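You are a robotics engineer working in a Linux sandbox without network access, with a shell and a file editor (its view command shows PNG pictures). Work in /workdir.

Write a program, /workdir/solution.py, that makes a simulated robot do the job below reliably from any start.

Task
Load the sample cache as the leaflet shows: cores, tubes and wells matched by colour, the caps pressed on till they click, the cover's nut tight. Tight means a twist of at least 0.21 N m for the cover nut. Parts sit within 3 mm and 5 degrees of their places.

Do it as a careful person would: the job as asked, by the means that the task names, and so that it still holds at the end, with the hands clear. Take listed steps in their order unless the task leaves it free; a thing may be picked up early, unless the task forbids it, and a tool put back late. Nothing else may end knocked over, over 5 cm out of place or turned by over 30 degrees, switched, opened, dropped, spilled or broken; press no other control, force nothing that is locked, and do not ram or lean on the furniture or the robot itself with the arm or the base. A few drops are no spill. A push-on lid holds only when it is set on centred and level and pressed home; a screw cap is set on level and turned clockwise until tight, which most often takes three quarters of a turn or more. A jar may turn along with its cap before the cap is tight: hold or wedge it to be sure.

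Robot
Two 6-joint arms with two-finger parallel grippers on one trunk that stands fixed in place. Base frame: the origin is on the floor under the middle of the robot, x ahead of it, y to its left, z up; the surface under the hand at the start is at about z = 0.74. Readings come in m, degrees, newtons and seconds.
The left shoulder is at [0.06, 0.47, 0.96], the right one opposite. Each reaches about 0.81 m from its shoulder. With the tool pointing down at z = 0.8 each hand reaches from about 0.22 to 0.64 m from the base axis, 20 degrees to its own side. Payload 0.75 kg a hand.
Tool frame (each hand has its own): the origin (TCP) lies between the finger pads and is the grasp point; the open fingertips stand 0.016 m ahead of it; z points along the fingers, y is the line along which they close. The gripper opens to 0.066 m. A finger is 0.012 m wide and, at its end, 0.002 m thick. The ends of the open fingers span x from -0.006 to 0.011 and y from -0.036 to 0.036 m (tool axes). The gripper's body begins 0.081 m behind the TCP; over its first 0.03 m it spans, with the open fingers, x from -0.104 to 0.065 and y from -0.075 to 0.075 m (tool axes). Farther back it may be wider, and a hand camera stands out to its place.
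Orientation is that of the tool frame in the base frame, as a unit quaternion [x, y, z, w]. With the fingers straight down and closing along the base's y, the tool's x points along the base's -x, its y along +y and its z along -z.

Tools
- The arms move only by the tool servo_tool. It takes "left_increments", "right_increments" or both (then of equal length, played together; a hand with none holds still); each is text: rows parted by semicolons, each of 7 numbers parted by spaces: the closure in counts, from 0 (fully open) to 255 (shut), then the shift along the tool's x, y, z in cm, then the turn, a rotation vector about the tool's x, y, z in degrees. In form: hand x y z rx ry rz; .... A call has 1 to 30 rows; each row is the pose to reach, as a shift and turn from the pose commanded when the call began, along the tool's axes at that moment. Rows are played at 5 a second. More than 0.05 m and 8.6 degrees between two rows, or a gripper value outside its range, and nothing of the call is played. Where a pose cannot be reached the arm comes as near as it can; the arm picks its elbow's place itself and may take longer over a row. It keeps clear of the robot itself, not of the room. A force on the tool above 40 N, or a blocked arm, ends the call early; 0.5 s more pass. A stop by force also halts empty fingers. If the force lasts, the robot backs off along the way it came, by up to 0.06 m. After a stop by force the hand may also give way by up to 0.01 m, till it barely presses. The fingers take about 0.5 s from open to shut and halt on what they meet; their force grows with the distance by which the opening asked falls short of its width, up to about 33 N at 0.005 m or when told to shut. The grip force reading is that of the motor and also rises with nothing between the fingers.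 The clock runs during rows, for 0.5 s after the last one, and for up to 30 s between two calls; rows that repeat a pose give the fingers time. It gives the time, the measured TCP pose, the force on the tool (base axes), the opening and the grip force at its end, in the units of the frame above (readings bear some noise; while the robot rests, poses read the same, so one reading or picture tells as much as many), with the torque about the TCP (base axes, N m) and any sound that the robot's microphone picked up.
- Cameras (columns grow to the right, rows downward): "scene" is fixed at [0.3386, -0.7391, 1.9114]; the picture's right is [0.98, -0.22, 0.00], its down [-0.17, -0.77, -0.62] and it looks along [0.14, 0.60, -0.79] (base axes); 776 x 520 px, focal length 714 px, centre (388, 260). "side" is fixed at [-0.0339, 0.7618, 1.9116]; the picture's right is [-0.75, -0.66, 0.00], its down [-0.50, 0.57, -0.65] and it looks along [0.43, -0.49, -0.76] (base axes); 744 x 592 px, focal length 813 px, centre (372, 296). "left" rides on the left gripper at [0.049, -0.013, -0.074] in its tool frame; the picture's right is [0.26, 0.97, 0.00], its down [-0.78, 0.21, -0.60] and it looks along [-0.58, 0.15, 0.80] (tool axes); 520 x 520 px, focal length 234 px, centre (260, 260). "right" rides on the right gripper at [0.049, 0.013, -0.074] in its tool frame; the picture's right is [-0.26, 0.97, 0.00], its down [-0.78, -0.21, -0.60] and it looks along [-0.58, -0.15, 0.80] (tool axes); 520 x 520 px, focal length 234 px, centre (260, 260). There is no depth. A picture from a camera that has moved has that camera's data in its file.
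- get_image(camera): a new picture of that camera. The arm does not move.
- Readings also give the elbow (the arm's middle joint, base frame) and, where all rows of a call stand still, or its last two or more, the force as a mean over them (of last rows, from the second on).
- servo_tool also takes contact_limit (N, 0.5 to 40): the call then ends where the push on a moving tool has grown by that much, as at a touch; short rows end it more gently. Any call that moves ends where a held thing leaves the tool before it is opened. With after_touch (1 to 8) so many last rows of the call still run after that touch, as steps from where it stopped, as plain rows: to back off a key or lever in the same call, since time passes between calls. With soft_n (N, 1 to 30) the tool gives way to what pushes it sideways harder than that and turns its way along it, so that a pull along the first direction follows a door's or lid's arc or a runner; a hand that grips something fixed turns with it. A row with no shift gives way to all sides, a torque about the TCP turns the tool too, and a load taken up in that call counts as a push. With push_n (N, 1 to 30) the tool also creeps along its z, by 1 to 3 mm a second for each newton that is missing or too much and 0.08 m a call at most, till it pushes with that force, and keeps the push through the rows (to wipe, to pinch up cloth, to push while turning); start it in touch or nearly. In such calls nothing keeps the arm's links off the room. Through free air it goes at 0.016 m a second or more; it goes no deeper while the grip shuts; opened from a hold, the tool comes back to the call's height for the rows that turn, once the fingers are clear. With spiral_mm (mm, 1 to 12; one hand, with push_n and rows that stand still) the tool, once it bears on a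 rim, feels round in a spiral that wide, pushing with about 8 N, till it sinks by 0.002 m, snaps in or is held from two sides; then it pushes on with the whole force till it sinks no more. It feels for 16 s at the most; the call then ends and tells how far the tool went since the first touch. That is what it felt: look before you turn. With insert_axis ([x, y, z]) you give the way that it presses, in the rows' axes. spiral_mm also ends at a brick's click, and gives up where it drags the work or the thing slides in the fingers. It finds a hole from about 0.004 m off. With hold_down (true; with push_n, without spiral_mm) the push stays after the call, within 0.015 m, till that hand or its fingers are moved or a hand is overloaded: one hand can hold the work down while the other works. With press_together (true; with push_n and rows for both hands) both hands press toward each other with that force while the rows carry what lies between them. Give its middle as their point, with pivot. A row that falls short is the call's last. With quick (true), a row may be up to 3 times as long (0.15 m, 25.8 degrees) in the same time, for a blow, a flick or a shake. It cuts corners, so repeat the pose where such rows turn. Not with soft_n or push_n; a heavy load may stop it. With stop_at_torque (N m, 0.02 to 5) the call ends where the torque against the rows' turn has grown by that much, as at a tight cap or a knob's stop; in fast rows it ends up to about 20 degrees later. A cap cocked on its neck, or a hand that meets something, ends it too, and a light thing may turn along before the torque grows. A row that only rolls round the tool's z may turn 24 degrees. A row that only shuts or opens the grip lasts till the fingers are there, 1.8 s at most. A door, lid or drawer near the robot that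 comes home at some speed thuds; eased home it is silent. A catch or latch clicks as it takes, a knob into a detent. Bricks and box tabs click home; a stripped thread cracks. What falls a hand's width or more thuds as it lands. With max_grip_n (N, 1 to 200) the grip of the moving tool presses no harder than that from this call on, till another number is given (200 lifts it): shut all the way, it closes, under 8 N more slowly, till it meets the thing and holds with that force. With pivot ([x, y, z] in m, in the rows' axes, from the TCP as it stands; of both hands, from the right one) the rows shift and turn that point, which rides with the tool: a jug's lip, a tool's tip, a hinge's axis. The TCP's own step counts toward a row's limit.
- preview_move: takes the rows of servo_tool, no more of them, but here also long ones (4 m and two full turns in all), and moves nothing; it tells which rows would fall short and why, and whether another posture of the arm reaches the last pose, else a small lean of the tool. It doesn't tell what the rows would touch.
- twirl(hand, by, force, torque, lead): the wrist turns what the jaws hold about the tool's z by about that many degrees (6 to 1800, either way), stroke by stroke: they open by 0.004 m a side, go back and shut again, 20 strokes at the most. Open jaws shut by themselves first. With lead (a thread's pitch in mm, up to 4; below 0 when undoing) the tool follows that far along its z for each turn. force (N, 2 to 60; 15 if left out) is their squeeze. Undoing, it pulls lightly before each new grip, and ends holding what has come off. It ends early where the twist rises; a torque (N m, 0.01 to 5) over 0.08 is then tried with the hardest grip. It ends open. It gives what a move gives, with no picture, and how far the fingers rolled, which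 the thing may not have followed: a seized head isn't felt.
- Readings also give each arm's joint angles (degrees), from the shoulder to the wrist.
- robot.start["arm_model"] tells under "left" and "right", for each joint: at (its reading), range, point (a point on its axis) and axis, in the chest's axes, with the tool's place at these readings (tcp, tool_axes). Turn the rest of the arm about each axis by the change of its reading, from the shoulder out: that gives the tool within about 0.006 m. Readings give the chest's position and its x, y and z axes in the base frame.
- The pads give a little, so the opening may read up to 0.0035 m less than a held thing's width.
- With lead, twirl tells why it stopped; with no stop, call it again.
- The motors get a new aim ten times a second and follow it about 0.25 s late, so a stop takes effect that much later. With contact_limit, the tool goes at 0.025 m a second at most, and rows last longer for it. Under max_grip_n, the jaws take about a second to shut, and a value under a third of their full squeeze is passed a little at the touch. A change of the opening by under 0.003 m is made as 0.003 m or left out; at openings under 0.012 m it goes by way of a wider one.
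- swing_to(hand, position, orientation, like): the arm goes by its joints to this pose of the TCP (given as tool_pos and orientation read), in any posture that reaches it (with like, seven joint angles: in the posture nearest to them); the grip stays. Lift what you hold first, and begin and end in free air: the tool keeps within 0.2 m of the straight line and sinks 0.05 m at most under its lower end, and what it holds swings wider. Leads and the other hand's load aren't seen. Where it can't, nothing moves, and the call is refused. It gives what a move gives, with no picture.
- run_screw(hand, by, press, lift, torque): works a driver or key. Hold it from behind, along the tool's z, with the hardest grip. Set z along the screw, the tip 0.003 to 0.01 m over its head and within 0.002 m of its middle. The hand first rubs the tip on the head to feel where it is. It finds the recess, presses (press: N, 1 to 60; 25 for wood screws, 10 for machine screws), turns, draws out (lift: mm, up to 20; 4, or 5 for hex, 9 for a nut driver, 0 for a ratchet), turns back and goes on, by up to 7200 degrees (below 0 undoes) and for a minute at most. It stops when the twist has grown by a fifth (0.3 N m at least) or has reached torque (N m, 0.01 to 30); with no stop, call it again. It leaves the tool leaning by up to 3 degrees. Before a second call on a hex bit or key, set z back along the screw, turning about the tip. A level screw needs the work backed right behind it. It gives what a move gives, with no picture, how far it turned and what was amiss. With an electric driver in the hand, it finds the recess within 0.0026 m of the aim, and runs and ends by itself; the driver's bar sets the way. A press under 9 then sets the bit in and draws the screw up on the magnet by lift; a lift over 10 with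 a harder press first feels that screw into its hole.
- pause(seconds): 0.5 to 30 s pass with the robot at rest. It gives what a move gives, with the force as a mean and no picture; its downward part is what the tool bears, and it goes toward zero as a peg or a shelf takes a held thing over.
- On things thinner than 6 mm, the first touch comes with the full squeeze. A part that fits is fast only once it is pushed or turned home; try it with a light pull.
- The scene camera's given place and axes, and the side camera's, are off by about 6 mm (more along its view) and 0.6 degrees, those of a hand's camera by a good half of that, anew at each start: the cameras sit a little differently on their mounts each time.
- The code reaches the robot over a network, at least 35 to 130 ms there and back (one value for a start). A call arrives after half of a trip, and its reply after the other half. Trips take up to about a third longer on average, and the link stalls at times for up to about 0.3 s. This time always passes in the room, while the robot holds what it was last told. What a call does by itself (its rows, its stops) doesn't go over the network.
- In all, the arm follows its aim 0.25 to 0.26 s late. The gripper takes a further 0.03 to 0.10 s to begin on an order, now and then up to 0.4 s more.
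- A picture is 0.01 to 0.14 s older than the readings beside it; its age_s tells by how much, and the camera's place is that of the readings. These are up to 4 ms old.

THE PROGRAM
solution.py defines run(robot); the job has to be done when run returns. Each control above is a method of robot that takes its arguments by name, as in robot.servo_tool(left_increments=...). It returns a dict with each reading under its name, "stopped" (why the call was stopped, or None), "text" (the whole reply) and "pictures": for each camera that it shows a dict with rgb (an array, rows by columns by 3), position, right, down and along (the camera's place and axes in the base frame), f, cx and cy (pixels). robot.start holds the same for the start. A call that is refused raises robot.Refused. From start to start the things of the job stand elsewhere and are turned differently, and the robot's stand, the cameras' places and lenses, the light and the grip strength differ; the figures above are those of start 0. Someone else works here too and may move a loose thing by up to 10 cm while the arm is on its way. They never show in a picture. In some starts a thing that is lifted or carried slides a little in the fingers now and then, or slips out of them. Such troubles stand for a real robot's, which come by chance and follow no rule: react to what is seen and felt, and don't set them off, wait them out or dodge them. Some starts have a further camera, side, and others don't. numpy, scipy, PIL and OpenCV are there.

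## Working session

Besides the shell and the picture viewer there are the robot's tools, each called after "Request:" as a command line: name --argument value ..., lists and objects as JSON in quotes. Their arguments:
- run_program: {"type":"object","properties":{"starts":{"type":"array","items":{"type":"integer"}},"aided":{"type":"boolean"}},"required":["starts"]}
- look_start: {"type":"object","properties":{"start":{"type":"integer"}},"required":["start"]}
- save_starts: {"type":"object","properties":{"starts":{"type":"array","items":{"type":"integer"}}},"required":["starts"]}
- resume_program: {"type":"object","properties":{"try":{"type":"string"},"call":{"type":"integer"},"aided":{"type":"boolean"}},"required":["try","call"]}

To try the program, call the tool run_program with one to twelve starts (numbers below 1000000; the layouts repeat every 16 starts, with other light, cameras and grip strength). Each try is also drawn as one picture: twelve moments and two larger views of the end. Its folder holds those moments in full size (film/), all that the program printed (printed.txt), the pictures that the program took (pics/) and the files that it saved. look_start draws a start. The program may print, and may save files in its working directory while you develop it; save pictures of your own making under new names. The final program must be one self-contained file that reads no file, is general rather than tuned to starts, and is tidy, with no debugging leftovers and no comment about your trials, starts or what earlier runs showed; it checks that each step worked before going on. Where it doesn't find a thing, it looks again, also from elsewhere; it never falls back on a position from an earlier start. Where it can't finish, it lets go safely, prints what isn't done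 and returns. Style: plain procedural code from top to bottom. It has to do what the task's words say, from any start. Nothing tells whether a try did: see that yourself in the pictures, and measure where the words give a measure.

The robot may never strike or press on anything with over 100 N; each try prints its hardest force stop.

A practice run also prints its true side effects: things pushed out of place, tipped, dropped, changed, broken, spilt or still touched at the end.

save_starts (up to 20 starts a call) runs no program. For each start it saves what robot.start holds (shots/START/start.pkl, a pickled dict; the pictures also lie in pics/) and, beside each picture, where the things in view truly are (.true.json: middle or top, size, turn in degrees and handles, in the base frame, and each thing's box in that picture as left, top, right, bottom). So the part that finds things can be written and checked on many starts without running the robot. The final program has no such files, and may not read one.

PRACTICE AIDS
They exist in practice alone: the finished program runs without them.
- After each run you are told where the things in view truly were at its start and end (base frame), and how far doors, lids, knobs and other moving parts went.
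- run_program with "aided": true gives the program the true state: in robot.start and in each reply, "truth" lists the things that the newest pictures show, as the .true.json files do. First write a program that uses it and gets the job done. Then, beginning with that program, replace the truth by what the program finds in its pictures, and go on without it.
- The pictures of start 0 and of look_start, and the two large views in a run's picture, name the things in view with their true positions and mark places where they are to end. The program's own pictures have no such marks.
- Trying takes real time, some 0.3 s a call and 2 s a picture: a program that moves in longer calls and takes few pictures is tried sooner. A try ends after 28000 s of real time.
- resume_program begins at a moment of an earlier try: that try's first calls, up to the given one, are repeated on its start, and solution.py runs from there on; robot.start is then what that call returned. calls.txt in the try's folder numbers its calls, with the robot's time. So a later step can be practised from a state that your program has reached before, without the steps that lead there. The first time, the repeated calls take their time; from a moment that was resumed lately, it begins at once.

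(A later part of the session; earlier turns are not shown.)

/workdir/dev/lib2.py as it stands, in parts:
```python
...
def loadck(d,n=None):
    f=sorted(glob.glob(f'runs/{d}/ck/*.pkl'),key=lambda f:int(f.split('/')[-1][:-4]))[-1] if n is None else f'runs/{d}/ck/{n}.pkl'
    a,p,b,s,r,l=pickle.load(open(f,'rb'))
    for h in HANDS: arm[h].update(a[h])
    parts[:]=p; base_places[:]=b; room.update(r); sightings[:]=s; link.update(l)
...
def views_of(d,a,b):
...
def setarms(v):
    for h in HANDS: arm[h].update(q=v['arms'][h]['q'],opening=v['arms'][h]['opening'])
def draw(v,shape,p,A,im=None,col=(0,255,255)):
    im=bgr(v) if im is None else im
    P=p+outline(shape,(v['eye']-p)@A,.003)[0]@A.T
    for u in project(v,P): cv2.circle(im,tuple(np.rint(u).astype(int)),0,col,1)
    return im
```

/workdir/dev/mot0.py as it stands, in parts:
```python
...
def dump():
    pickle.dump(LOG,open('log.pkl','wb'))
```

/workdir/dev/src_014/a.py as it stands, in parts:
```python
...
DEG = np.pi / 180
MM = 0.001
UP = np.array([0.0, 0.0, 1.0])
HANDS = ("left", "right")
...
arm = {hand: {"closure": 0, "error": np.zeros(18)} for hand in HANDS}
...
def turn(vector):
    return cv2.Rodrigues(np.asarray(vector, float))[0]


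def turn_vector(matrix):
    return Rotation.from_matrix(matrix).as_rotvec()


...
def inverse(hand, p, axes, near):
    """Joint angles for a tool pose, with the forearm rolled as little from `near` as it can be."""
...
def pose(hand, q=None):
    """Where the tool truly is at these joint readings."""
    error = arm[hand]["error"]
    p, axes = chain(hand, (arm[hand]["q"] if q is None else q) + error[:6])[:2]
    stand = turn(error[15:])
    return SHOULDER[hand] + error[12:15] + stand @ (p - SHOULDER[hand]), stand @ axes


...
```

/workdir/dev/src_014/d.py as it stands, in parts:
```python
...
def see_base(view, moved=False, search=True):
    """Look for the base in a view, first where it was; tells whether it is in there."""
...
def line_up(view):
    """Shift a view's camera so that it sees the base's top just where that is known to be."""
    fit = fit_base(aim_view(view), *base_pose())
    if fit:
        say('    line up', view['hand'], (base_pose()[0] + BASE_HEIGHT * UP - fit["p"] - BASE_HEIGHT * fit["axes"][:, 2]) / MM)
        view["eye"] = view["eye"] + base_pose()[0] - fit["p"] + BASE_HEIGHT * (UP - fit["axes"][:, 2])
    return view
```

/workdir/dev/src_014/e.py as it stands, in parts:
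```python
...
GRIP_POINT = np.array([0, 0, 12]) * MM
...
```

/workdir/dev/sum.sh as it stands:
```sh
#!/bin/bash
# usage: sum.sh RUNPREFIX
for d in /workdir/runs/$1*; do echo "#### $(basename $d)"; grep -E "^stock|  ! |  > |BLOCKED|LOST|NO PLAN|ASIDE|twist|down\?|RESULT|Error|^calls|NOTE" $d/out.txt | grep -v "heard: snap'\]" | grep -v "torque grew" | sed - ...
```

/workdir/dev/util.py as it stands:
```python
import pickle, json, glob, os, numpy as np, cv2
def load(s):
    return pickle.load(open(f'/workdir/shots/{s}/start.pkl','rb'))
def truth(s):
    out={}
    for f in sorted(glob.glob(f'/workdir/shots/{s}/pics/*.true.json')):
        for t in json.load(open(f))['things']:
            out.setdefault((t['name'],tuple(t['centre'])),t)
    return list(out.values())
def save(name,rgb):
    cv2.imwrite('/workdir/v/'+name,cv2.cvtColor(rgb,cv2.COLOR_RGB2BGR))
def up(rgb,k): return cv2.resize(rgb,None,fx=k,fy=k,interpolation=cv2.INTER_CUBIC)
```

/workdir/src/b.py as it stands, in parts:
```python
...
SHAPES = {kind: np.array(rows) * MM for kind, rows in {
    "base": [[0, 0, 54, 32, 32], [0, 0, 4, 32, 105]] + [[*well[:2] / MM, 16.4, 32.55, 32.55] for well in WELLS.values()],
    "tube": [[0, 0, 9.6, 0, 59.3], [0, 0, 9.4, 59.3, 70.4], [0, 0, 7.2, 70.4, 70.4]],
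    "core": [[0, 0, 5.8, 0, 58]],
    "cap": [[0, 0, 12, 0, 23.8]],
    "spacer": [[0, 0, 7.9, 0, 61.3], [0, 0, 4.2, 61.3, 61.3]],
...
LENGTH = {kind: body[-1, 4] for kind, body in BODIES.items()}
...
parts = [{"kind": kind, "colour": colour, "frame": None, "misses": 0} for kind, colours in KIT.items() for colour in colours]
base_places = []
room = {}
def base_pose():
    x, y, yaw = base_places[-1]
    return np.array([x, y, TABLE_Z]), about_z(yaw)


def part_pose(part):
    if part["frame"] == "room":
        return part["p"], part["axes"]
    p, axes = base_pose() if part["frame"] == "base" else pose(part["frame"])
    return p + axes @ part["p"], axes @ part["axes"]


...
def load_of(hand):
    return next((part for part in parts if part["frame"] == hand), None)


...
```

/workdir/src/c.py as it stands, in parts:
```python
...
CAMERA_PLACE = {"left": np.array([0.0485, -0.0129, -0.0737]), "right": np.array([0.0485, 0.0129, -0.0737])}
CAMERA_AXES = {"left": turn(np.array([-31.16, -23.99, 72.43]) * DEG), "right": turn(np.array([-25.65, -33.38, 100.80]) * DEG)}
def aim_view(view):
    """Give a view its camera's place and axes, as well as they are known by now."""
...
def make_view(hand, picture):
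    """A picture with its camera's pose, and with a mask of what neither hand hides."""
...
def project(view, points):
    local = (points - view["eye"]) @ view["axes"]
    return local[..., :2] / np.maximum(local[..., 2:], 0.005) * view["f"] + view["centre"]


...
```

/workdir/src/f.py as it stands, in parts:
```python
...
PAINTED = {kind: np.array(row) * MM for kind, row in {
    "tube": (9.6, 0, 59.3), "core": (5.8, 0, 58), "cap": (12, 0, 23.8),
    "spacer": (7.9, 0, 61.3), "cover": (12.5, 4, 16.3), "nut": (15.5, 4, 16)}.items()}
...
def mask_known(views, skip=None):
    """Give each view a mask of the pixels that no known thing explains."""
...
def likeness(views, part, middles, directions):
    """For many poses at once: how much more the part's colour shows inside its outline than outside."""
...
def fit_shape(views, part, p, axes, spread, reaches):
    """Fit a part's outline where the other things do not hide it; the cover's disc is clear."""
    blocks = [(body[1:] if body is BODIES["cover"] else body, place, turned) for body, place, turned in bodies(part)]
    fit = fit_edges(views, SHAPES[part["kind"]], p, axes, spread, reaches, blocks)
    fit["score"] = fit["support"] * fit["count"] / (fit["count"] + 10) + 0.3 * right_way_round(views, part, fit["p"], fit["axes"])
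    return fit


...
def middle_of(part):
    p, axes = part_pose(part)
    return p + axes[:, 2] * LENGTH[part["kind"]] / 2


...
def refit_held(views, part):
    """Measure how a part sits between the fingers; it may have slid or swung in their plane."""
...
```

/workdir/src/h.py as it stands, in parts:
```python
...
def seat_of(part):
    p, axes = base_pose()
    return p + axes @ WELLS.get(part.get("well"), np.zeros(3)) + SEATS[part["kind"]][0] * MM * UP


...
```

```bash
cd /workdir && bash dev/sum.sh 016 150 | grep -v "twist\|down?"; grep -n -B14 "LOST" runs/016_start4170/out.txt | cut -c1-220 | head -50; awk '/^== tube green/{f=1} /^== core/{f=0} f' runs/016_start4162/out.txt | cut -c1-200 | head -50
```

```text
#### 016_start4162
stock rtube:1.56/0.5 gtube:1.59/1.8 btube:1.54/0.9 rcore:1.63/0.6 gcore:1.56/0.5 bcore:1.63/0.6 cap:1.77/1.1 cap:1.62/1.6 cap:1.61/2.3 spacer:1.67/2.6
stock rtube:1.65/0.6 gtube:1.53/2.3 btube:1.54/1.0 rcore:1.65/1.0 gcore:1.55/1.2 bcore:1.64/1.2 cap:1.78/1.1 cap:1.77/0.4 cap:1.74/1.0 spacer:1.76/1.5
RESULT 0.36 []
calls 750 real 1478
rtube: l b| btube: l b| gtube: l gtube: l b| rcore: l b| bcore: l b| gcore: l b| Ncap: r b| Ncap: r b| Ncap: Ncap: Ncap: r Ncap: r Ncap: r b| Nspacer: r b| Ncover: r b| Nnut: r b| 6 
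#### 016_start4168
stock rtube:1.50/0.2 gtube:1.66/0.6 btube:1.52/1.0 rcore:1.62/0.8 gcore:1.62/1.2 bcore:1.62/1.1 cap:1.41/4.7 cap:1.40/1.9 cap:1.36/2.1 spacer:1.11/5.6
stock rtube:1.54/4.6 gtube:1.65/4.2 btube:1.54/4.9 rcore:1.62/2.8 gcore:1.57/4.5 bcore:1.67/4.3 cap:1.77/3.4 cap:1.71/3.4 cap:1.65/2.7 spacer:1.41/2.5
  NOTE base unseen from above 528
RESULT 0.39 []
calls 671 real 1265
gtube: l b| rtube: l b| btube: l b| rcore: l b| bcore: l b| gcore: l b| Ncap: r b| Ncap: r b| Ncap: r Ncap: r b| Nspacer: l b| Ncover: r b| Nnut: r b| 6 
#### 016_start4170
stock rtube:1.62/0.9 gtube:1.69/0.4 btube:1.50/1.0 rcore:1.65/0.4 gcore:1.64/0.6 bcore:1.65/0.8 cap:1.78/1.3 cap:1.72/1.4 cap:1.51/0.9 spacer:1.29/4.1
stock rtube:1.66/1.1 gtube:1.66/1.2 btube:1.61/1.3 rcore:1.66/1.3 gcore:1.63/1.1 bcore:1.65/1.6 cap:1.76/0.8 cap:1.71/0.7 cap:1.61/1.5 spacer:1.43/0.3
  ! 568 servo_tool stopped in row 5 (right hand): the held thing left the tool; the commanded pose is now the measured one
  LOST 0.0
stock rtube:base gtube:base btube:base rcore:base gcore:base bcore:base cap:base cap:base cap:base spacer:base cover:1.57/2.8 nut:1.35/1.4 call 632
  > 763 servo_tool ["left hand out of reach, approached as far as the arm can: row 1 (row 1: the arm can't take that pose from this posture; short by 
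RESULT 0.41 []
calls 769 real 1413
gtube: l b| rtube: l b| btube: l b| rcore: l b| bcore: l b| gcore: l b| Ncap: r b| Ncap: r b| Ncap: l Ncap: l b| Nspacer: r b| Ncover: r r N Ncover: r b| Nnut: r b| 6 
211-   end [-0.36  0.2  -1.67]
212-  seated? 0.96 26 [ 0.15  0.23 -0.23] [0.69, 0.66, 0.59, 0.54, 0.53, 0.54]
213-   truth [ 0.   1.  -0.6] tilt 0 z [0.772, 0.833] base [0.307, 0.008] -82.0
214-== spacer None base call 550
215-== cover None room call 550
216-  plan right [24.4  60.79 46.62  0.18 58.75 -1.39] lean 15 score 5.9
217-  refit 0.83 [(0.86, 0.84, array([-0.23,  0.17,  0.25]), array([-0.02,  0.  ,  1.  ])), (0.85, 0.83, array([-0.22,  0.18,  0.26]), array([-0.02,  0.  ,  1.  ]))]
218-    off [-0.51 -1.37  0.86]
219-    off [ 0.08 -0.67  2.58]
220-    off [-0.33 -1.15  0.27]
221-  shut 0.0238
222-== cover None right call 567
223-  ! 568 servo_tool stopped in row 5 (right hand): the held thing left the tool; the commanded pose is now the measured one
224-== cover None right call 568
225:  LOST 0.0
== tube green room call 253
  plan left [-19.39  65.75  38.87  -5.2   59.28 -24.33] lean 110 score 3.0
  refit 0.88 [(0.48, 0.63, array([-0.03,  0.56, -0.67]), array([ 1.  , -0.02, -0.06])), (0.19, 0.19, array([19.83,  0.44, -8.43]), array([-0.  , -0.01,  1.  ]))]
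    off [ 0.18 -0.19  0.11]
  shut 0.0187
== tube green left call 268
  put down [394.29 182.07 749.6 ] [-0.97  0.23 -0.  ] [-38.55  41.36  89.19 -10.51  69.95 155.33]
  held 0 0.63 174 0.59 0.59 [-1.01 -0.47  1.86] [-0.2   0.08 -0.55]
== tube green room call 277
  plan left [-60.25  32.25 134.26 -58.83 -39.41  10.6 ] lean 40 score 2.7
  refit 0.82 [(0.72, 0.87, array([-0.3 , -1.86, -1.61]), array([-0.97,  0.23, -0.03])), (0.69, 0.87, array([-1.19, -1.69, -1.28]), array([-0.97,  0.23, -0.  ]))]
    off [-1.37  1.11 -0.1 ]
    off [-0.93  2.67 -0.9 ]
    off [-0.24  1.49 -0.59]
  shut 0.0189
== tube green left call 293
  base left 2 [-0.11  0.41  0.11]
    line up left [ 0.04  0.01 -0.04]
    line up right [ 0.99 -0.54  0.45]
  held 0 0.54 185 0.55 0.55 [-0.8   0.6  -1.48] [-0.21 -0.06 -0.12]
   truth [-0.4 -0.2  0.2] tilt 1 z [0.785, 0.856] base [0.304, 0.0] 71.0
    off [1.25 0.23 2.4 ]
    off [-0.07  0.78  0.84]
   in [ 0.51  0.35 -0.57] [0.7, -0.4, -0.8]
   end [0.52 0.22 0.18]
  seated? 0.86 69 [-0.16 -0.06 -0.83] [0.72, 0.25, 0.33, 0.41, 0.37, 0.4]
   truth [-0.5 -0.8 -0.2] tilt 0 z [0.748, 0.818] base [0.304, 0.0] 71.0
== tube green base call 311
```

```bash
cd /workdir && cat dev/lib.py | head -40; cat runs/015_start4162/pics/342_left.json; sed -n '/^def refit_held/,$p' src/f.py | cut -c1-330
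```

```text
import pickle,sys,time,glob,json
for _n in sorted(glob.glob('/workdir/src/[a-y].py')): exec(compile(open(_n).read(),_n,'exec'))
sys.path.insert(0,'/workdir/dev'); from plot import grid as gridim, plot
np.set_printoptions(precision=2,suppress=True,linewidth=200)
def loadlog(d): return pickle.load(open(f'/workdir/runs/{d}/log.pkl','rb'))
def logviews(d,hand=None):
    L,err,bp,keep=loadlog(d)
    if len(err['left'])==12:
        C=pickle.load(open('/workdir/dev/cal18.pkl','rb'))[d]; err,bp=C['err'],C['bp']
    for h in HANDS: arm[h]['error']=err[h]
    base_places[:]=bp; out=[]; files={c:sorted(glob.glob(f'/workdir/runs/{d}/pics/*_{c}.png'),key=lambda f:int(f.split('/')[-1].split('_')[0]))[1:] for c in HANDS}
    for n,name,kw,r,a in L:
        for c,P in r['pictures'].items():
            if c in HANDS and (hand is None or c==hand):
                fn=[files[c].pop(0)]
                if not fn: continue
                P=dict(P,rgb=cv2.imread(fn[0])[...,::-1].copy())
                for h in HANDS: arm[h].update(q=a[h]['q'],opening=a[h]['opening'])
                v=make_view(c,P); v.update(n=n,arms=a,truth=r.get('truth')); out.append(v)
    return out
def bgr(v): return np.clip(v['rgb'],0,255).astype(np.uint8)[...,::-1].copy()
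from util import truth
RUNS=['008_start0','009_start17','008_start2','009_start19','008_start5','009_start22','009_start23','008_start8','009_start25','009_start26','009_start27','009_start28','009_start29','009_start31']
NAMES={'red tube':'red tube','green tube':'green tube','black tube':'black tube','red sandstone core':'red core','green olivine core':'green core','black basalt core':'black core','seal cap':'cap','brass spacer':'spacer','cache cover':'cover','cover nut':'nut'}
def parts_true(d):
    s=int(d.split('start')[1])%16
    b=[t for t in truth(s) if t['name']=='cache base'][0]; off=np.r_[base_places[0][:2]-b['centre'][:2],0]
    return [dict(t,kind=NAMES[t['name']],c=np.array(t['centre'])+off) for t in truth(s) if t['name'] in NAMES]
def dataset(d):
    sightings[:]=[{'hand':h} for h in HANDS]*9
    return logviews(d)
def crop(v,c,half,size=150):
    u=project(v,c); r=half/np.linalg.norm(c-v['eye'])*v['f']; k=size/(2*r)
    M=np.array([[k,0,size/2-k*u[0]],[0,k,size/2-k*u[1]]]); return cv2.warpAffine(bgr(v),M,(size,size),flags=cv2.INTER_CUBIC),M
def nearest(V,c,n=1):
    W=[v for v in V if sample(v['free'],project(v,c)[None])[0]>.9]; return sorted(W,key=lambda v:np.linalg.norm(v['eye']-c))[:n]
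ALL=RUNS+['010_start4']
def true_parts(d):
    out=[]
    for t in parts_true(d):
{"position": [0.3533, 0.0137, 0.9293], "right": [-0.5385, 0.8103, 0.231], "down": [0.8233, 0.5644, -0.0602], "along": [-0.1791, 0.1578, -0.9711], "f": 233.8, "cx": 260.0, "cy": 260.0, "age_s": 0.016}def refit_held(views, part):
    """Measure how a part sits between the fingers; it may have slid or swung in their plane."""
    tip, tool = pose(part["frame"])
    grip, (p, axes) = tip + tool @ GRIP_POINT, part_pose(part)
    stubby = part["kind"] in ("cap", "nut")
    tilt = tool * np.array([1, 1 if stubby else 4, 1]) * DEG
    spread = np.block([[tool * np.array([2.5, 0.8, 2.5]) * MM, np.cross(tilt.T, p - grip).T], [0 * tilt, tilt]])
    fits = []
    for angle in (0, -6, 6, -12, 12, -20, 20, -30, 30):
        swung = turn(tool[:, 1] * angle * DEG)
        for slide in (0, -5, -10) if abs(angle) in (0, 12) else (0,):
            foot = grip + swung @ (p - grip + slide * MM * axes[:, 2])
            fit = fit_shape(views, part, foot, swung @ axes, spread, (8, 5, 3, 2, 1.5, 1.5))
            fits.append(dict(fit, score=fit["score"] - 0.08 * (angle != 0) - 0.05 * (slide != 0)))
    fit = max(fits, key=lambda fit: fit["score"])
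    say('  held', [f is fit for f in fits].index(True), round(float(fit["support"]), 2), fit["count"], round(float(fit["score"]), 2), round(float(fits[0]["score"]), 2), (fit["p"] - p) @ tool / MM, turn_vector(fit["axes"] @ axes.T) @ tool / DEG)
    if fit["support"] > 0.45:
        put(part, part["frame"], fit["p"], fit["axes"])
    return fit["support"] > 0.45
```

```bash
cd /workdir && cat > dev/lib3.py <<'E'
exec(open('/workdir/dev/lib2.py').read())
def say(*a): print(*a)
DEBUG=False
def q_of(d,name,near):
    hand=name.split('_')[1]; J=json.load(open(f'/workdir/runs/{d}/pics/{name}.json'))
    C=np.array([J['right'],J['down'],J['along']]).T; u,_,vt=np.linalg.svd(C); C=u@vt
    A=C@CAMERA_AXES[hand].T; p=np.array(J['position'])-A@CAMERA_PLACE[hand]
    return inverse(hand,p,A,near),J
def view_of(d,name,J):
    return make_view(name.split('_')[1],dict(J,rgb=cv2.imread(f'/workdir/runs/{d}/pics/{name}.png')[...,::-1].copy()))
E
cat > dev/t40.py <<'E'
exec(open('/workdir/dev/lib3.py').read())
loadck('016_start4162',293); d='015_start4162'
part=load_of('left'); base_places.append(np.array([0.298,-0.004,base_places[-1][2]-0.07]))
ims=[]; keep=dict(part)
for a,b in (('342_left','341_right'),('347_left','346_right'),('352_left','351_right')):
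    arm['left']['q'],Ja=q_of(d,a,np.array([0,0,0,-1,0,0])); arm['right']['q'],Jb=q_of(d,b,np.zeros(6)); arm['left']['opening']=.0189; arm['right']['opening']=.066
    V=[view_of(d,a,Ja),view_of(d,b,Jb)]
    print(arm['left']['q']/DEG,[see_base(v,True,True) for v in V[::-1]],base_places[-1]/[MM,MM,DEG])
    V=[line_up(v) for v in V]; before=part_pose(part)
    refit_held(V,part); print('depth',(LENGTH['tube']-(GRIP_POINT-part['p'])@part['axes'][:,2])/MM,(part_pose(part)[0]-seat_of(part))/MM)
    row=[]
    for v in V:
        im=draw(v,SHAPES['tube'],*part_pose(part),draw(v,SHAPES['tube'],*before,col=(0,0,255))); u=project(v,middle_of(part)).astype(int)
        row.append(cv2.resize(im[max(u[1]-70,0):max(u[1]-70,0)+140,u[0]-70:u[0]+70],(500,500),interpolation=cv2.INTER_CUBIC))
    ims.append(np.vstack(row))
cv2.imwrite('v/a.png',np.hstack(ims))
E
export OMP_NUM_THREADS=1 OPENBLAS_NUM_THREADS=1; python3 dev/t40.py
```

```text
[-45.07  55.62  51.49 -36.83  93.9  -64.29] [True, True] [299.37  -2.86 -80.54]
    line up left [ 0.08  0.02 -0.57]
    line up right [ 1.36 -0.2   0.43]
  held 2 0.56 173 0.51 0.47 [-8.61 -0.25  5.01] [ 0.6  -1.25  0.6 ]
depth 18.407091512268956 [ 1.51  0.58 27.02]
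[-44.57  55.11  51.41 -38.66  94.94 -63.84] [True, True] [299.56  -2.83 -80.74]
    line up left [ 0.07  0.02 -0.29]
    line up right [ 1.39 -0.04  0.48]
  held 2 0.49 172 0.45 0.37 [-7.83 -0.68  9.21] [ 0.72 -0.15  0.65]
depth 6.326711339993824 [-0.72 -2.26 24.73]
[-44.56  55.57  48.2  -38.77  98.   -66.12] [True, True] [299.48  -2.86 -80.73]
    line up left [ 0.01 -0.01 -0.35]
    line up right [ 1.14 -0.31  0.49]
  held 0 0.54 177 0.45 0.45 [ 2.15  0.14 -1.61] [-0.16  1.1  -0.14]
depth 8.927227277752678 [-0.67 -2.48 39.95]
```

View /workdir/v/a.png

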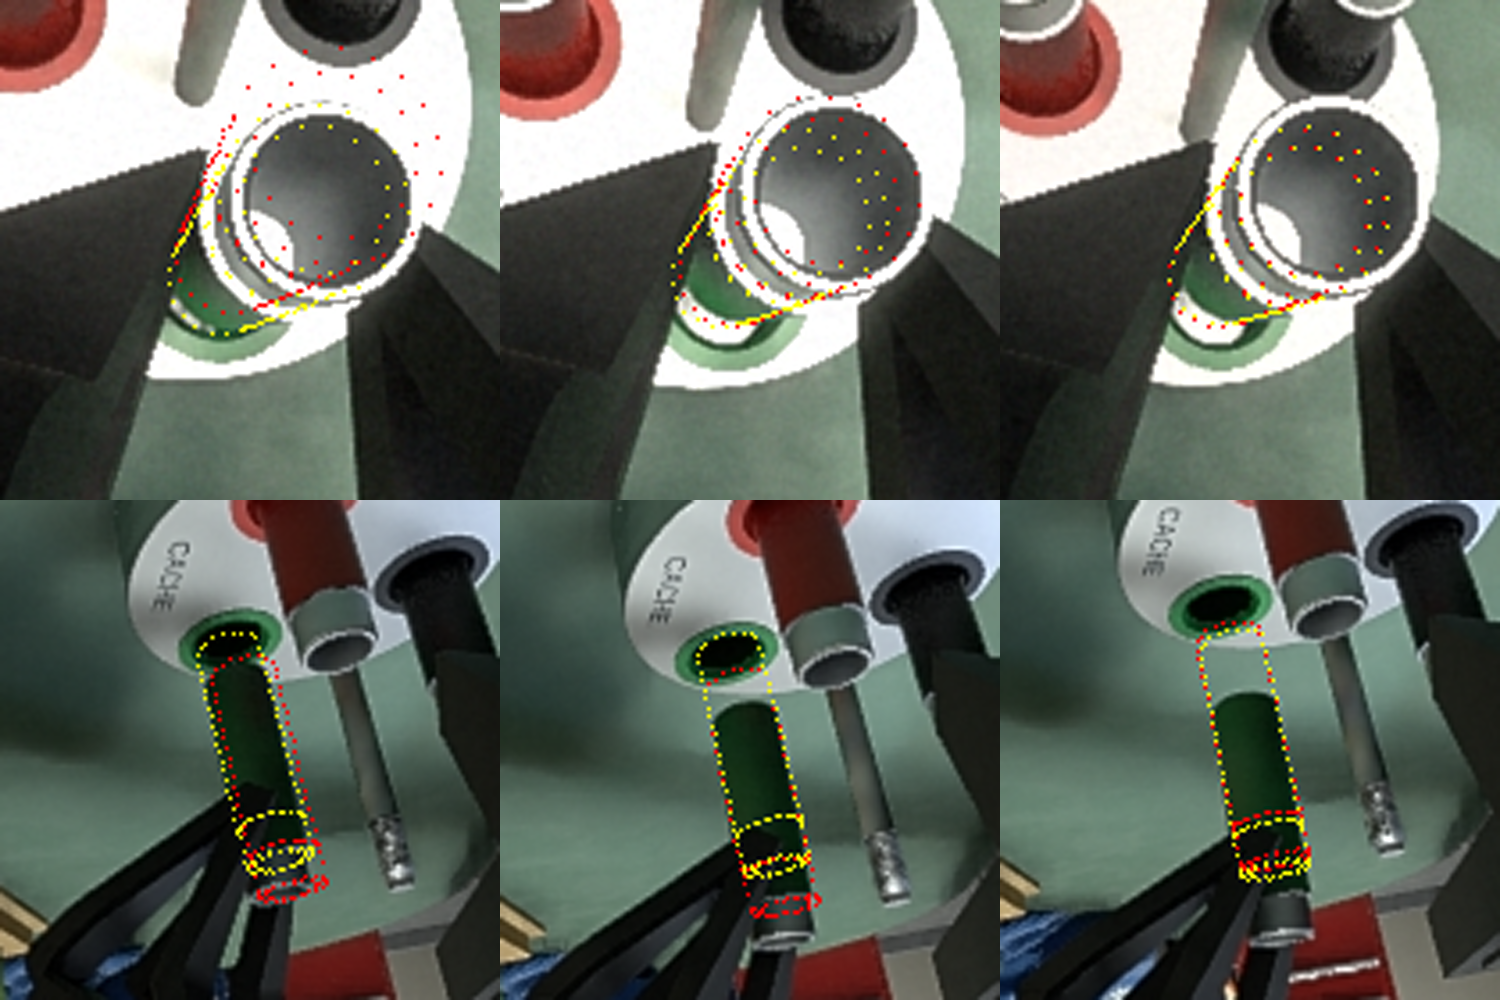

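```bash
cd /workdir && cat > dev/mkheld.py <<'E'
exec(open('/workdir/dev/lib3.py').read())
import copy,os,re
def say(*a): pass
TN={'tube':'%s tube','cap':'seal cap','spacer':'brass spacer','cover':'cache cover','nut':'cover nut'}; CN={'red':'red sandstone core','green':'green olivine core','black':'black basalt core'}
d=sys.argv[1]; cks=sorted(int(os.path.basename(f)[:-4]) for f in glob.glob(f'runs/{d}/ck/*.pkl')); loadck(d,cks[0]); V=views_of(d,0,9999); cases=[]
for a,b in zip(cks,cks[1:]):
    loadck(d,a); part=load_of('left') or load_of('right')
    if not part or 'well' not in part and part['kind'] in('tube','core','cap'): continue
    h=part['frame']; W=[v for v in V if a<v['n']<=b]
    pair=next(((s,o) for s,o in zip(W,W[1:]) if s['hand']!=h and o['hand']==h and o['n']==s['n']+1),None)
    if not pair: continue
    side,own=pair; setarms(own); views=[aim_view(own),aim_view(side)]
    if not any(see_base(v,True,False) for v in views): continue
    views=[line_up(v) for v in views]
    T=(own['truth'] or [])+(side['truth'] or []); name=CN[part['colour']] if part['kind']=='core' else TN[part['kind']]%part['colour'] if part['kind']=='tube' else TN[part['kind']]
    B=[t for t in T if t['name']=='cache base']; C=[t for t in T if t['name']==name]
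    if not B or not C: continue
    off=np.r_[base_pose()[0][:2]-B[0]['centre'][:2],0]; t=min(C,key=lambda t:np.linalg.norm(t['centre']+off-middle_of(part)))
    cases.append(dict(d=d,n=own['n'],state=copy.deepcopy((arm,parts,base_places)),views=[{k:v[k] for k in('hand','q','rgb','f','centre','eye','axes','free')} for v in views],c=t['centre']+off,tilt=t['tilt']))
os.makedirs('/tmp/held',exist_ok=True); pickle.dump((cases,dict(room)),open(f'/tmp/held/{d}.pkl','wb')); print(d,len(cases))
E
export OMP_NUM_THREADS=1 OPENBLAS_NUM_THREADS=1; nproc; ls runs | grep "^01[346]" | xargs -P 4 -n 1 python3 dev/mkheld.py 2>&1 | tail -20 | tr '\n' ' '; grep -h "^  held" runs/01[346]*/out.txt | awk '$2!=0' | cut -c1-120; grep -h "^  held" runs/01[346]*/out.txt | wc -l
```

```text
1
013_start4 12 013_start2 13 013_start0 12 013_start1 14 014_start10 12 014_start11 12 014_start12 12 014_start13 14 014_start15 12 014_start14 12 014_start5 12 014_start3 19 014_start6 12 014_start7 12 014_start8 12 014_start9 13 016_start4168 12 016_start4162 12 016_start4170 12   held 5 0.77 136 0.62 0.62 [-2.14  0.94  0.16] [-0.95 -1.59  0.15]
  held 1 0.85 77 0.7 0.7 [-1.27  0.32  0.96] [-0.09 -0.98  0.  ]
  held 1 0.8 153 0.74 0.64 [-0.6  -0.22  3.16] [-0.03 -1.69 -0.  ]
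  held 1 0.71 189 0.63 0.62 [-0.74  0.51  2.06] [-0.07 -0.1   0.01]
  held 4 0.76 69 0.69 0.67 [ 1.65 -0.58 -1.65] [-0.2   5.7   0.05]
  held 1 0.82 61 0.76 0.76 [-0.71  0.27  1.03] [-0.29 -0.91  0.05]
  held 1 0.83 71 0.79 0.75 [-1.36  0.3   1.41] [-0.47 -0.87  0.09]
  held 1 0.73 181 0.64 0.64 [-1.66  0.56  1.1 ] [-0.38 -0.59  0.06]
  held 1 0.91 84 0.76 0.75 [-0.93  0.5  -0.57] [-0.48 -1.43  0.03]
  held 4 0.78 72 0.7 0.69 [ 2.31 -0.64 -0.25] [-0.17  5.38  0.06]
  held 1 0.71 148 0.63 0.61 [-1.25 -0.66  2.3 ] [ 0.67 -0.35 -0.11]
262
```

```bash
cd /workdir && cat > dev/t41.py <<'E'
exec(open('/workdir/dev/lib3.py').read())
import copy
def say(*a): pass
def cands(views,part):
    tip, tool = pose(part["frame"]); grip, (p, axes) = tip + tool @ GRIP_POINT, part_pose(part)
    stubby = part["kind"] in ("cap", "nut"); tilt = tool * np.array([1, 1 if stubby else 4, 1]) * DEG
    spread = np.block([[tool * np.array([2.5, 0.8, 2.5]) * MM, np.cross(tilt.T, p - grip).T], [0 * tilt, tilt]]); out=[]
    mask_known(views,part)
    for angle in (0,-6,6,-12,12,-20,20,-30,30):
        swung = turn(tool[:, 1] * angle * DEG)
        for slide in (0,-5,-10,-15,5,10) if abs(angle) in (0,) else (0,-5,-10) if abs(angle)==12 else (0,):
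            f = fit_shape(views, part, grip + swung @ (p - grip + slide * MM * axes[:, 2]), swung @ axes, spread, (8, 5, 3, 2, 1.5, 1.5))
            per=[fit_shape([v],part,f['p'],f['axes'],np.eye(6)*1e-7,(1.5,)) for v in views]
            r,b,t=PAINTED[part['kind']]; mid=f['p']+f['axes'][:,2]*(b+t)/2
            out.append(dict(angle=angle,slide=slide,p=f['p'],axes=f['axes'],score=f['score'],support=f['support'],count=f['count'],per=[(x['support'],x['count']) for x in per],
               like=[likeness([v],part,mid[None],f['axes'][:,2][None])[0] for v in views],c=f['p']+f['axes'][:,2]*LENGTH[part['kind']]/2,d=(f['p']-p)@tool,rot=turn_vector(f['axes']@axes.T)@tool))
    return out
def setcase(c):
    a,p,b=copy.deepcopy(c['state'])
    for h in HANDS: arm[h].update(a[h])
    parts[:]=p; base_places[:]=b; return load_of('left') or load_of('right'),[dict(v) for v in c['views']]
if __name__=='__main__':
    loadck('016_start4162',293); d='015_start4162'; part=load_of('left'); base_places.append(np.array([0.298,-0.004,base_places[-1][2]-0.07])); cases=[]
    for a,b in (('342_left','341_right'),('347_left','346_right'),('352_left','351_right')):
        arm['left']['q'],Ja=q_of(d,a,np.array([0,0,0,-1,0,0])); arm['right']['q'],Jb=q_of(d,b,np.zeros(6)); arm['left']['opening']=.0189; arm['right']['opening']=.066
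        V=[view_of(d,a,Ja),view_of(d,b,Jb)]; [see_base(v,True,True) for v in V[::-1]]; V=[line_up(v) for v in V]
        cases.append(dict(d=d,n=a,state=copy.deepcopy((arm,parts,base_places)),views=V,c=middle_of(part)-1.5*MM*UP,tilt=0))
    pickle.dump((cases,dict(room)),open(f'/tmp/held/{d}.pkl','wb'))
    R=[]
    for f in sorted(glob.glob('/tmp/held/*.pkl')):
        cases,r=pickle.load(open(f,'rb')); room.update(r)
        for c in cases:
            part,views=setcase(c); R.append(dict(d=c['d'],n=c['n'],kind=part['kind'],colour=part['colour'],c=c['c'],tilt=c['tilt'],fits=cands(views,part)))
    pickle.dump(R,open('/tmp/heldR.pkl','wb'))
E
export OMP_NUM_THREADS=1 OPENBLAS_NUM_THREADS=1; time python3 dev/t41.py
cat > dev/t42.py <<'E'
import pickle,numpy as np
np.set_printoptions(precision=2,suppress=True,linewidth=200)
R=pickle.load(open('/tmp/heldR.pkl','rb'))
def per(f): return np.mean([s*c/(c+10) for s,c in f['per']])
S={'old':lambda f:f['score'],'per':per,'old+.3like':lambda f:f['score']+.3*np.mean(f['like']),'old+.5side':lambda f:f['score']+.5*f['like'][1],'per+.5side':lambda f:per(f)+.5*f['like'][1],
 'side':lambda f:f['per'][1][0],'old+.4side':lambda f:f['score']+.4*f['per'][1][0],'old+.4side+.3l':lambda f:f['score']+.4*f['per'][1][0]+.3*f['like'][1]}
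for name,s in S.items():
    M={}
    for r in R:
        e=[np.linalg.norm(f['c']-r['c'])*1000 for f in r['fits']]; ref=r['fits'][int(np.argmin(e))]
        far=[np.linalg.norm(f['p']-ref['p'])*1000 for f in r['fits']]
        good=[s(f) for f,x in zip(r['fits'],far) if x<2.5]; bad=[s(f) for f,x in zip(r['fits'],far) if x>5]
        M.setdefault(r['kind'],[]).append((max(good)-max(bad,default=0),r['d'][4:],r['n']))
    print(name,' | '.join('%s %s'%(k,np.sort([m[0] for m in v])[:4]) for k,v in M.items()))
E
python3 dev/t42.py
```

```text
old tube [-0.46 -0.14 -0.12 -0.1 ] | core [-0.54 -0.48 -0.48 -0.26] | cap [-0.46 -0.43 -0.23 -0.17] | spacer [-0.49 -0.38 -0.1  -0.01] | cover [-0.3  -0.28 -0.27 -0.25] | nut [-0.3  -0.28 -0.17 -0.1 ]
per tube [-0.41 -0.15 -0.11 -0.09] | core [-0.48 -0.44 -0.43 -0.25] | cap [-0.37 -0.33 -0.21 -0.13] | spacer [-0.44 -0.38 -0.05 -0.05] | cover [-0.33 -0.27 -0.27 -0.27] | nut [-0.29 -0.24 -0.05 -0.03]
old+.3like tube [-0.47 -0.18 -0.17 -0.13] | core [-0.6  -0.54 -0.51 -0.29] | cap [-0.46 -0.42 -0.23 -0.17] | spacer [-0.55 -0.4  -0.06 -0.01] | cover [-0.31 -0.29 -0.27 -0.24] | nut [-0.3  -0.28 -0.18 -0.1 ]
old+.5side tube [-0.5  -0.24 -0.19 -0.09] | core [-0.67 -0.6  -0.51 -0.32] | cap [-0.46 -0.43 -0.24 -0.17] | spacer [-0.6  -0.41 -0.09  0.06] | cover [-0.31 -0.29 -0.29 -0.26] | nut [-0.28 -0.27 -0.19 -0.15]
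per+.5side tube [-0.45 -0.2  -0.19 -0.18] | core [-0.6  -0.55 -0.48 -0.31] | cap [-0.38 -0.33 -0.21 -0.13] | spacer [-0.55 -0.41 -0.03  0.04] | cover [-0.34 -0.28 -0.28 -0.27] | nut [-0.28 -0.2  -0.08 -0.05]
side tube [-0.53 -0.44 -0.41 -0.41] | core [-0.8  -0.73 -0.61 -0.39] | cap [-0.72 -0.41 -0.39 -0.33] | spacer [-0.58 -0.52 -0.2  -0.16] | cover [-0.5  -0.38 -0.37 -0.32] | nut [-0.75 -0.6  -0.43 -0.35]
old+.4side tube [-0.67 -0.3  -0.22 -0.13] | core [-0.8  -0.79 -0.77 -0.38] | cap [-0.71 -0.59 -0.39 -0.23] | spacer [-0.69 -0.61 -0.12 -0.09] | cover [-0.52 -0.43 -0.41 -0.38] | nut [-0.52 -0.44 -0.14 -0.11]
old+.4side+.3l tube [-0.7  -0.35 -0.24 -0.17] | core [-0.87 -0.86 -0.79 -0.42] | cap [-0.72 -0.59 -0.4  -0.21] | spacer [-0.75 -0.63 -0.08 -0.04] | cover [-0.52 -0.43 -0.41 -0.38] | nut [-0.51 -0.41 -0.13 -0.09]
real	1m57.112s
user	1m55.672s
sys	0m1.368s
```

```bash
cd /workdir && cat > dev/t43.py <<'E'
import pickle,numpy as np
np.set_printoptions(precision=1,suppress=True,linewidth=200)
R=pickle.load(open('/tmp/heldR.pkl','rb'))
for k in ('tube','core','cap','spacer','cover','nut'):
    E=np.array([(r['c']-r['fits'][0]['c'])*1000 for r in R if r['kind']==k]); print(k,len(E),np.median(E,0),np.percentile(np.linalg.norm(E,axis=1),[50,75,90,100]))
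for r in R:
    e=(r['c']-r['fits'][0]['c'])*1000
    if np.linalg.norm(e)>4: print(r['d'],r['n'],r['kind'],e,r['fits'][0]['d']*1000,round(r['fits'][0]['support'],2))
E
python3 dev/t43.py | head -45
```

```text
tube 60 [-0.3 -0.1 -0.4] [0.9 1.2 1.7 4.2]
core 58 [-0.  -0.2 -0.4] [1.  1.5 1.9 2.4]
cap 66 [-0.3 -0.1  0.7] [1.1 1.2 1.5 1.9]
spacer 22 [-0.2  0.1 -0.4] [0.9 1.2 1.5 1.8]
cover 19 [-0.2  0.1 -0.9] [1.1 1.5 1.7 1.9]
nut 19 [ 0.1  0.  -0.9] [1.2 1.3 2.2 2.3]
015_start4162 352_left tube [-2.2  0.2 -3.6] [-0.9 -0.4 -3.6] 0.52
```

```bash
cd /workdir && python3 - <<'E'
s=open('dev/t42.py').read()
s=s.replace("ref=r['fits'][int(np.argmin(e))]","ref=r['fits'][0]").replace("np.sort([m[0] for m in v])[:4]","np.sort([m[0] for m in v])[:5]")
s=s.replace("far=[np.linalg.norm(f['p']-ref['p'])*1000 for f in r['fits']]","far=[max(np.linalg.norm(f['p']-ref['p']),np.linalg.norm(f['c']-ref['c']))*1000 for f in r['fits']]")
s=s.replace("'side':lambda f:f['per'][1][0],","'old+.8side':lambda f:f['score']+.8*f['like'][1],'per+.3like':lambda f:per(f)+.3*np.mean(f['like']),")
s+="\n    if name in('old','old+.4side+.3l'): print('    ',[(round(float(m[0]),2),)+m[1:] for m in sorted(sum(M.values(),[]))[:7]])\n"
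open('dev/t42.py','w').write(s)
E
python3 dev/t42.py
```

```text
old tube [-0.16 -0.09 -0.06 -0.04  0.  ] | core [0.02 0.03 0.04 0.04 0.06] | cap [0.08 0.19 0.2  0.21 0.23] | spacer [0.2  0.24 0.25 0.26 0.26] | cover [0.16 0.19 0.19 0.2  0.22] | nut [0.29 0.32 0.32 0.33 0.34]
     [(-0.16, 'start4162', '347_left'), (-0.09, 'start4162', '342_left'), (-0.06, 'start11', 304), (-0.04, 'start4162', '352_left'), (0.0, 'start5', 278), (0.02, 'start2', 391), (0.03, 'start4168', 338)]
per tube [-0.08 -0.03  0.04  0.05  0.06] | core [0.02 0.02 0.03 0.04 0.05] | cap [0.12 0.15 0.18 0.19 0.2 ] | spacer [0.17 0.19 0.2  0.22 0.22] | cover [0.14 0.16 0.16 0.17 0.19] | nut [0.02 0.04 0.11 0.11 0.13]
old+.3like tube [-0.13 -0.11 -0.09 -0.01  0.01] | core [0.04 0.06 0.06 0.06 0.07] | cap [0.11 0.2  0.21 0.23 0.24] | spacer [0.2  0.26 0.28 0.29 0.3 ] | cover [0.15 0.21 0.22 0.23 0.24] | nut [0.31 0.33 0.4  0.4  0.4 ]
old+.5side tube [-0.08 -0.03 -0.01 -0.    0.02] | core [0.03 0.03 0.03 0.04 0.05] | cap [0.09 0.2  0.22 0.22 0.23] | spacer [0.21 0.27 0.28 0.31 0.32] | cover [0.16 0.19 0.2  0.23 0.23] | nut [0.28 0.29 0.3  0.33 0.33]
per+.5side tube [-0.06 -0.02  0.02  0.03  0.07] | core [0.01 0.01 0.02 0.03 0.04] | cap [0.13 0.18 0.18 0.19 0.2 ] | spacer [0.18 0.25 0.26 0.28 0.28] | cover [0.15 0.16 0.17 0.2  0.2 ] | nut [0.03 0.04 0.07 0.1  0.13]
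old+.8side tube [-0.07 -0.04 -0.02 -0.01 -0.  ] | core [0.02 0.03 0.03 0.03 0.03] | cap [0.1  0.2  0.23 0.23 0.24] | spacer [0.22 0.28 0.29 0.34 0.35] | cover [0.17 0.18 0.19 0.26 0.26] | nut [0.25 0.27 0.27 0.32 0.32]
per+.3like tube [-0.07 -0.03  0.06  0.06  0.06] | core [0.03 0.04 0.05 0.05 0.06] | cap [0.15 0.17 0.18 0.21 0.22] | spacer [0.18 0.23 0.24 0.26 0.27] | cover [0.13 0.18 0.19 0.2  0.21] | nut [0.07 0.15 0.16 0.17 0.17]
old+.4side tube [-0.07 -0.02  0.05  0.06  0.08] | core [-0.02  0.06  0.08  0.09  0.09] | cap [0.15 0.29 0.32 0.33 0.34] | spacer [0.28 0.29 0.3  0.32 0.33] | cover [0.21 0.21 0.22 0.22 0.28] | nut [0.02 0.13 0.24 0.25 0.26]
old+.4side+.3l tube [-0.06 -0.01  0.04  0.06  0.08] | core [-0.02  0.06  0.07  0.08  0.09] | cap [0.17 0.3  0.32 0.34 0.34] | spacer [0.31 0.31 0.34 0.36 0.38] | cover [0.21 0.21 0.23 0.25 0.27] | nut [0.02 0.13 0.22 0.27 0.27]
     [(-0.06, 'start4162', '342_left'), (-0.02, 'start13', 382), (-0.01, 'start4162', '347_left'), (0.02, 'start8', 618), (0.04, 'start5', 278), (0.06, 'start3', 373), (0.06, 'start4162', 303)]
```

```bash
cd /workdir && cat > dev/dur.py <<'E'
import sys,glob,os
r,pic=sys.argv[1],sys.argv[2]
fs=sorted([f for f in glob.glob(f'/workdir/runs/{r}/pics/*.png') if 'left' in f or 'right' in f],key=lambda f:int(os.path.basename(f).split('_')[0]))[2:]
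L=[l.split() for l in open(f'/workdir/runs/{r}/calls.txt') if l[0].isdigit()]; G=[i for i,l in enumerate(L) if l[3]=='get_image']
k=[os.path.basename(f).split('_')[0] for f in fs].index(pic); i=G[k]
print(r,pic,'call',L[i][0],' '.join('%s:%s%.1f'%(L[j][0],L[j][3][:2],float(L[j][1])-float(L[j-1][1])) for j in range(i+1,G[k+1]+1)))
E
python3 dev/dur.py 015_start4168 638; python3 dev/dur.py 015_start4170 225;  python3 dev/dur.py 015_start4170 380; python3 dev/dur.py 015_start4170 346; python3 dev/dur.py 015_start4162 441
cat > dev/t44.py <<'E'
import pickle,numpy as np
R=pickle.load(open('/tmp/heldR.pkl','rb'))
for k in (0.0,0.02,0.03,0.04):
    M=[]
    for r in R:
        ref=r['fits'][0]; far=[max(np.linalg.norm(f['p']-ref['p']),np.linalg.norm(f['c']-ref['c']))*1000 for f in r['fits']]
        s=lambda f:f['score']-.08*(f['angle']!=0)-k*max(abs((f['p']-ref['p'])@ref['axes'][:,2]*1000)-3,0)
        M.append((round(float(max(s(f) for f,x in zip(r['fits'],far) if x<2.5)-max([s(f) for f,x in zip(r['fits'],far) if x>5],default=0)),2),r['kind']))
    print(k,sorted(M)[:8])
E
python3 dev/t44.py
```

```text
015_start4168 638 call 588 589:se1.4 590:se1.6 591:se1.8 592:se1.3 593:se1.1 594:se1.2 595:se1.8 596:se2.8 597:se1.6 598:se2.0 599:se1.2 600:sw2.4 601:se1.0 602:ge0.0
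015_start4170 225 call 198 199:se1.7 200:se1.4 201:se1.7 202:se1.2 203:se1.1 204:se1.8 205:se1.3 206:se1.8 207:se2.0 208:sw2.3 209:sw1.3 210:se1.0 211:ge0.1
015_start4170 380 call 343 344:se1.6 345:se1.4 346:se1.6 347:se1.1 348:se1.2 349:se1.7 350:se2.2 351:se1.1 352:se1.8 353:se1.1 354:sw1.9 355:sw1.3 356:se1.1 357:ge0.0
015_start4170 346 call 311 312:se1.5 313:se1.4 314:se1.5 315:se1.2 316:se1.1 317:se1.2 318:se1.8 319:se1.4 320:sw1.5 321:se1.0 322:ge0.0
015_start4162 441 call 400 401:se1.7 402:se1.4 403:se1.8 404:se1.3 405:se1.2 406:se1.2 407:se1.8 408:se2.0 409:se1.2 410:se1.8 411:se1.3 412:sw2.7 413:sw1.4 414:se1.0 415:ge0.1
0.0 [(-0.09, 'tube'), (-0.08, 'tube'), (-0.06, 'tube'), (-0.02, 'tube'), (-0.01, 'tube'), (-0.0, 'tube'), (0.02, 'core'), (0.02, 'core')]
0.02 [(-0.08, 'tube'), (0.04, 'tube'), (0.05, 'tube'), (0.07, 'tube'), (0.07, 'tube'), (0.07, 'tube'), (0.08, 'cap'), (0.12, 'core')]
0.03 [(-0.08, 'tube'), (0.04, 'tube'), (0.07, 'tube'), (0.08, 'tube'), (0.08, 'tube'), (0.09, 'cap'), (0.12, 'tube'), (0.14, 'tube')]
0.04 [(-0.08, 'tube'), (0.04, 'tube'), (0.07, 'tube'), (0.09, 'cap'), (0.1, 'tube'), (0.11, 'tube'), (0.12, 'tube'), (0.15, 'tube')]
```

```bash
cd /workdir && cat > dev/t45.py <<'E'
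import pickle,numpy as np
np.set_printoptions(precision=1,suppress=True,linewidth=200)
R=pickle.load(open('/tmp/heldR.pkl','rb'))
for r in R:
    ref=r['fits'][0]; far=[max(np.linalg.norm(f['p']-ref['p']),np.linalg.norm(f['c']-ref['c']))*1000 for f in r['fits']]
    s=lambda f:f['score']-.08*(f['angle']!=0)-.03*max(abs((f['p']-ref['p'])@ref['axes'][:,2]*1000)-3,0)
    m=max(s(f) for f,x in zip(r['fits'],far) if x<2.5)-max([s(f) for f,x in zip(r['fits'],far) if x>5],default=0)
    if m<0.075:
        print(r['d'],r['n'],round(m,2))
        for f,x in sorted(zip(r['fits'],far),key=lambda e:-s(e[0]))[:4]: print('   ',f['angle'],f['slide'],round(s(f),2),round(x,1),f['d']*1000,f['rot']*57.3,[(round(float(a),2),b) for a,b in f['per']],(f['c']-r['c'])*1000)
E
python3 dev/t45.py
```

```text
015_start4162 342_left 0.07
    0 0 0.47 0.0 [-1.3  0.1 -3.2] [-0.1 -1.1 -0.1] [(0.33, 124), (0.72, 57)] [2.2 0.8 3.1]
    12 0 0.4 8.8 [4.7 3.2 2.5] [-2.1  9.8 -1.7] [(0.54, 141), (0.15, 38)] [0.2 1.7 2. ]
    12 -5 0.39 11.1 [3.7 2.8 6.3] [-1.9 10.5 -1.5] [(0.55, 122), (0.18, 35)] [-0.9  1.  -1.6]
    0 5 0.38 2.1 [-0.2 -0.1 -4.8] [ 0.4 -2.1  0.5] [(0.34, 130), (0.38, 64)] [1.7 1.  5.1]
015_start4162 347_left -0.08
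    12 -5 0.51 8.9 [3.4 3.6 3.3] [-2.3  9.1 -1.9] [(0.53, 142), (0.2, 44)] [0.2 1.9 0.6]
    0 5 0.44 2.1 [ 0.2 -0.4 -5.1] [ 0.2 -2.4  0.1] [(0.35, 125), (0.51, 65)] [1.7 0.4 5.4]
    0 0 0.43 0.0 [-1.1 -0.3 -3.4] [ 0.1 -1.6  0.1] [(0.31, 120), (0.59, 61)] [2.  0.6 3.3]
    6 0 0.39 6.2 [1.5 0.9 2.1] [-0.1  5.4 -0.1] [(0.56, 139), (0.3, 54)] [0.4 1.  0.7]
015_start4162 352_left 0.04
    0 0 0.53 0.0 [-0.9 -0.4 -3.6] [-0.6 -1.7 -0.7] [(0.47, 115), (0.67, 63)] [ 2.2 -0.2  3.6]
    12 0 0.49 8.7 [4.5 3.3 2.2] [-2.3  9.6 -1.8] [(0.52, 140), (0.14, 50)] [0.4 1.8 2.2]
    -6 0 0.43 1.1 [-1.3  0.1 -3.5] [-0.8 -3.7 -0.8] [(0.47, 122), (0.45, 71)] [ 1.2 -0.2  3.2]
    0 5 0.43 5.0 [ 1.9 -0.3 -7.7] [-0.6 -2.6 -0.7] [(0.46, 123), (0.44, 66)] [ 2.3 -0.1  8.5]
```

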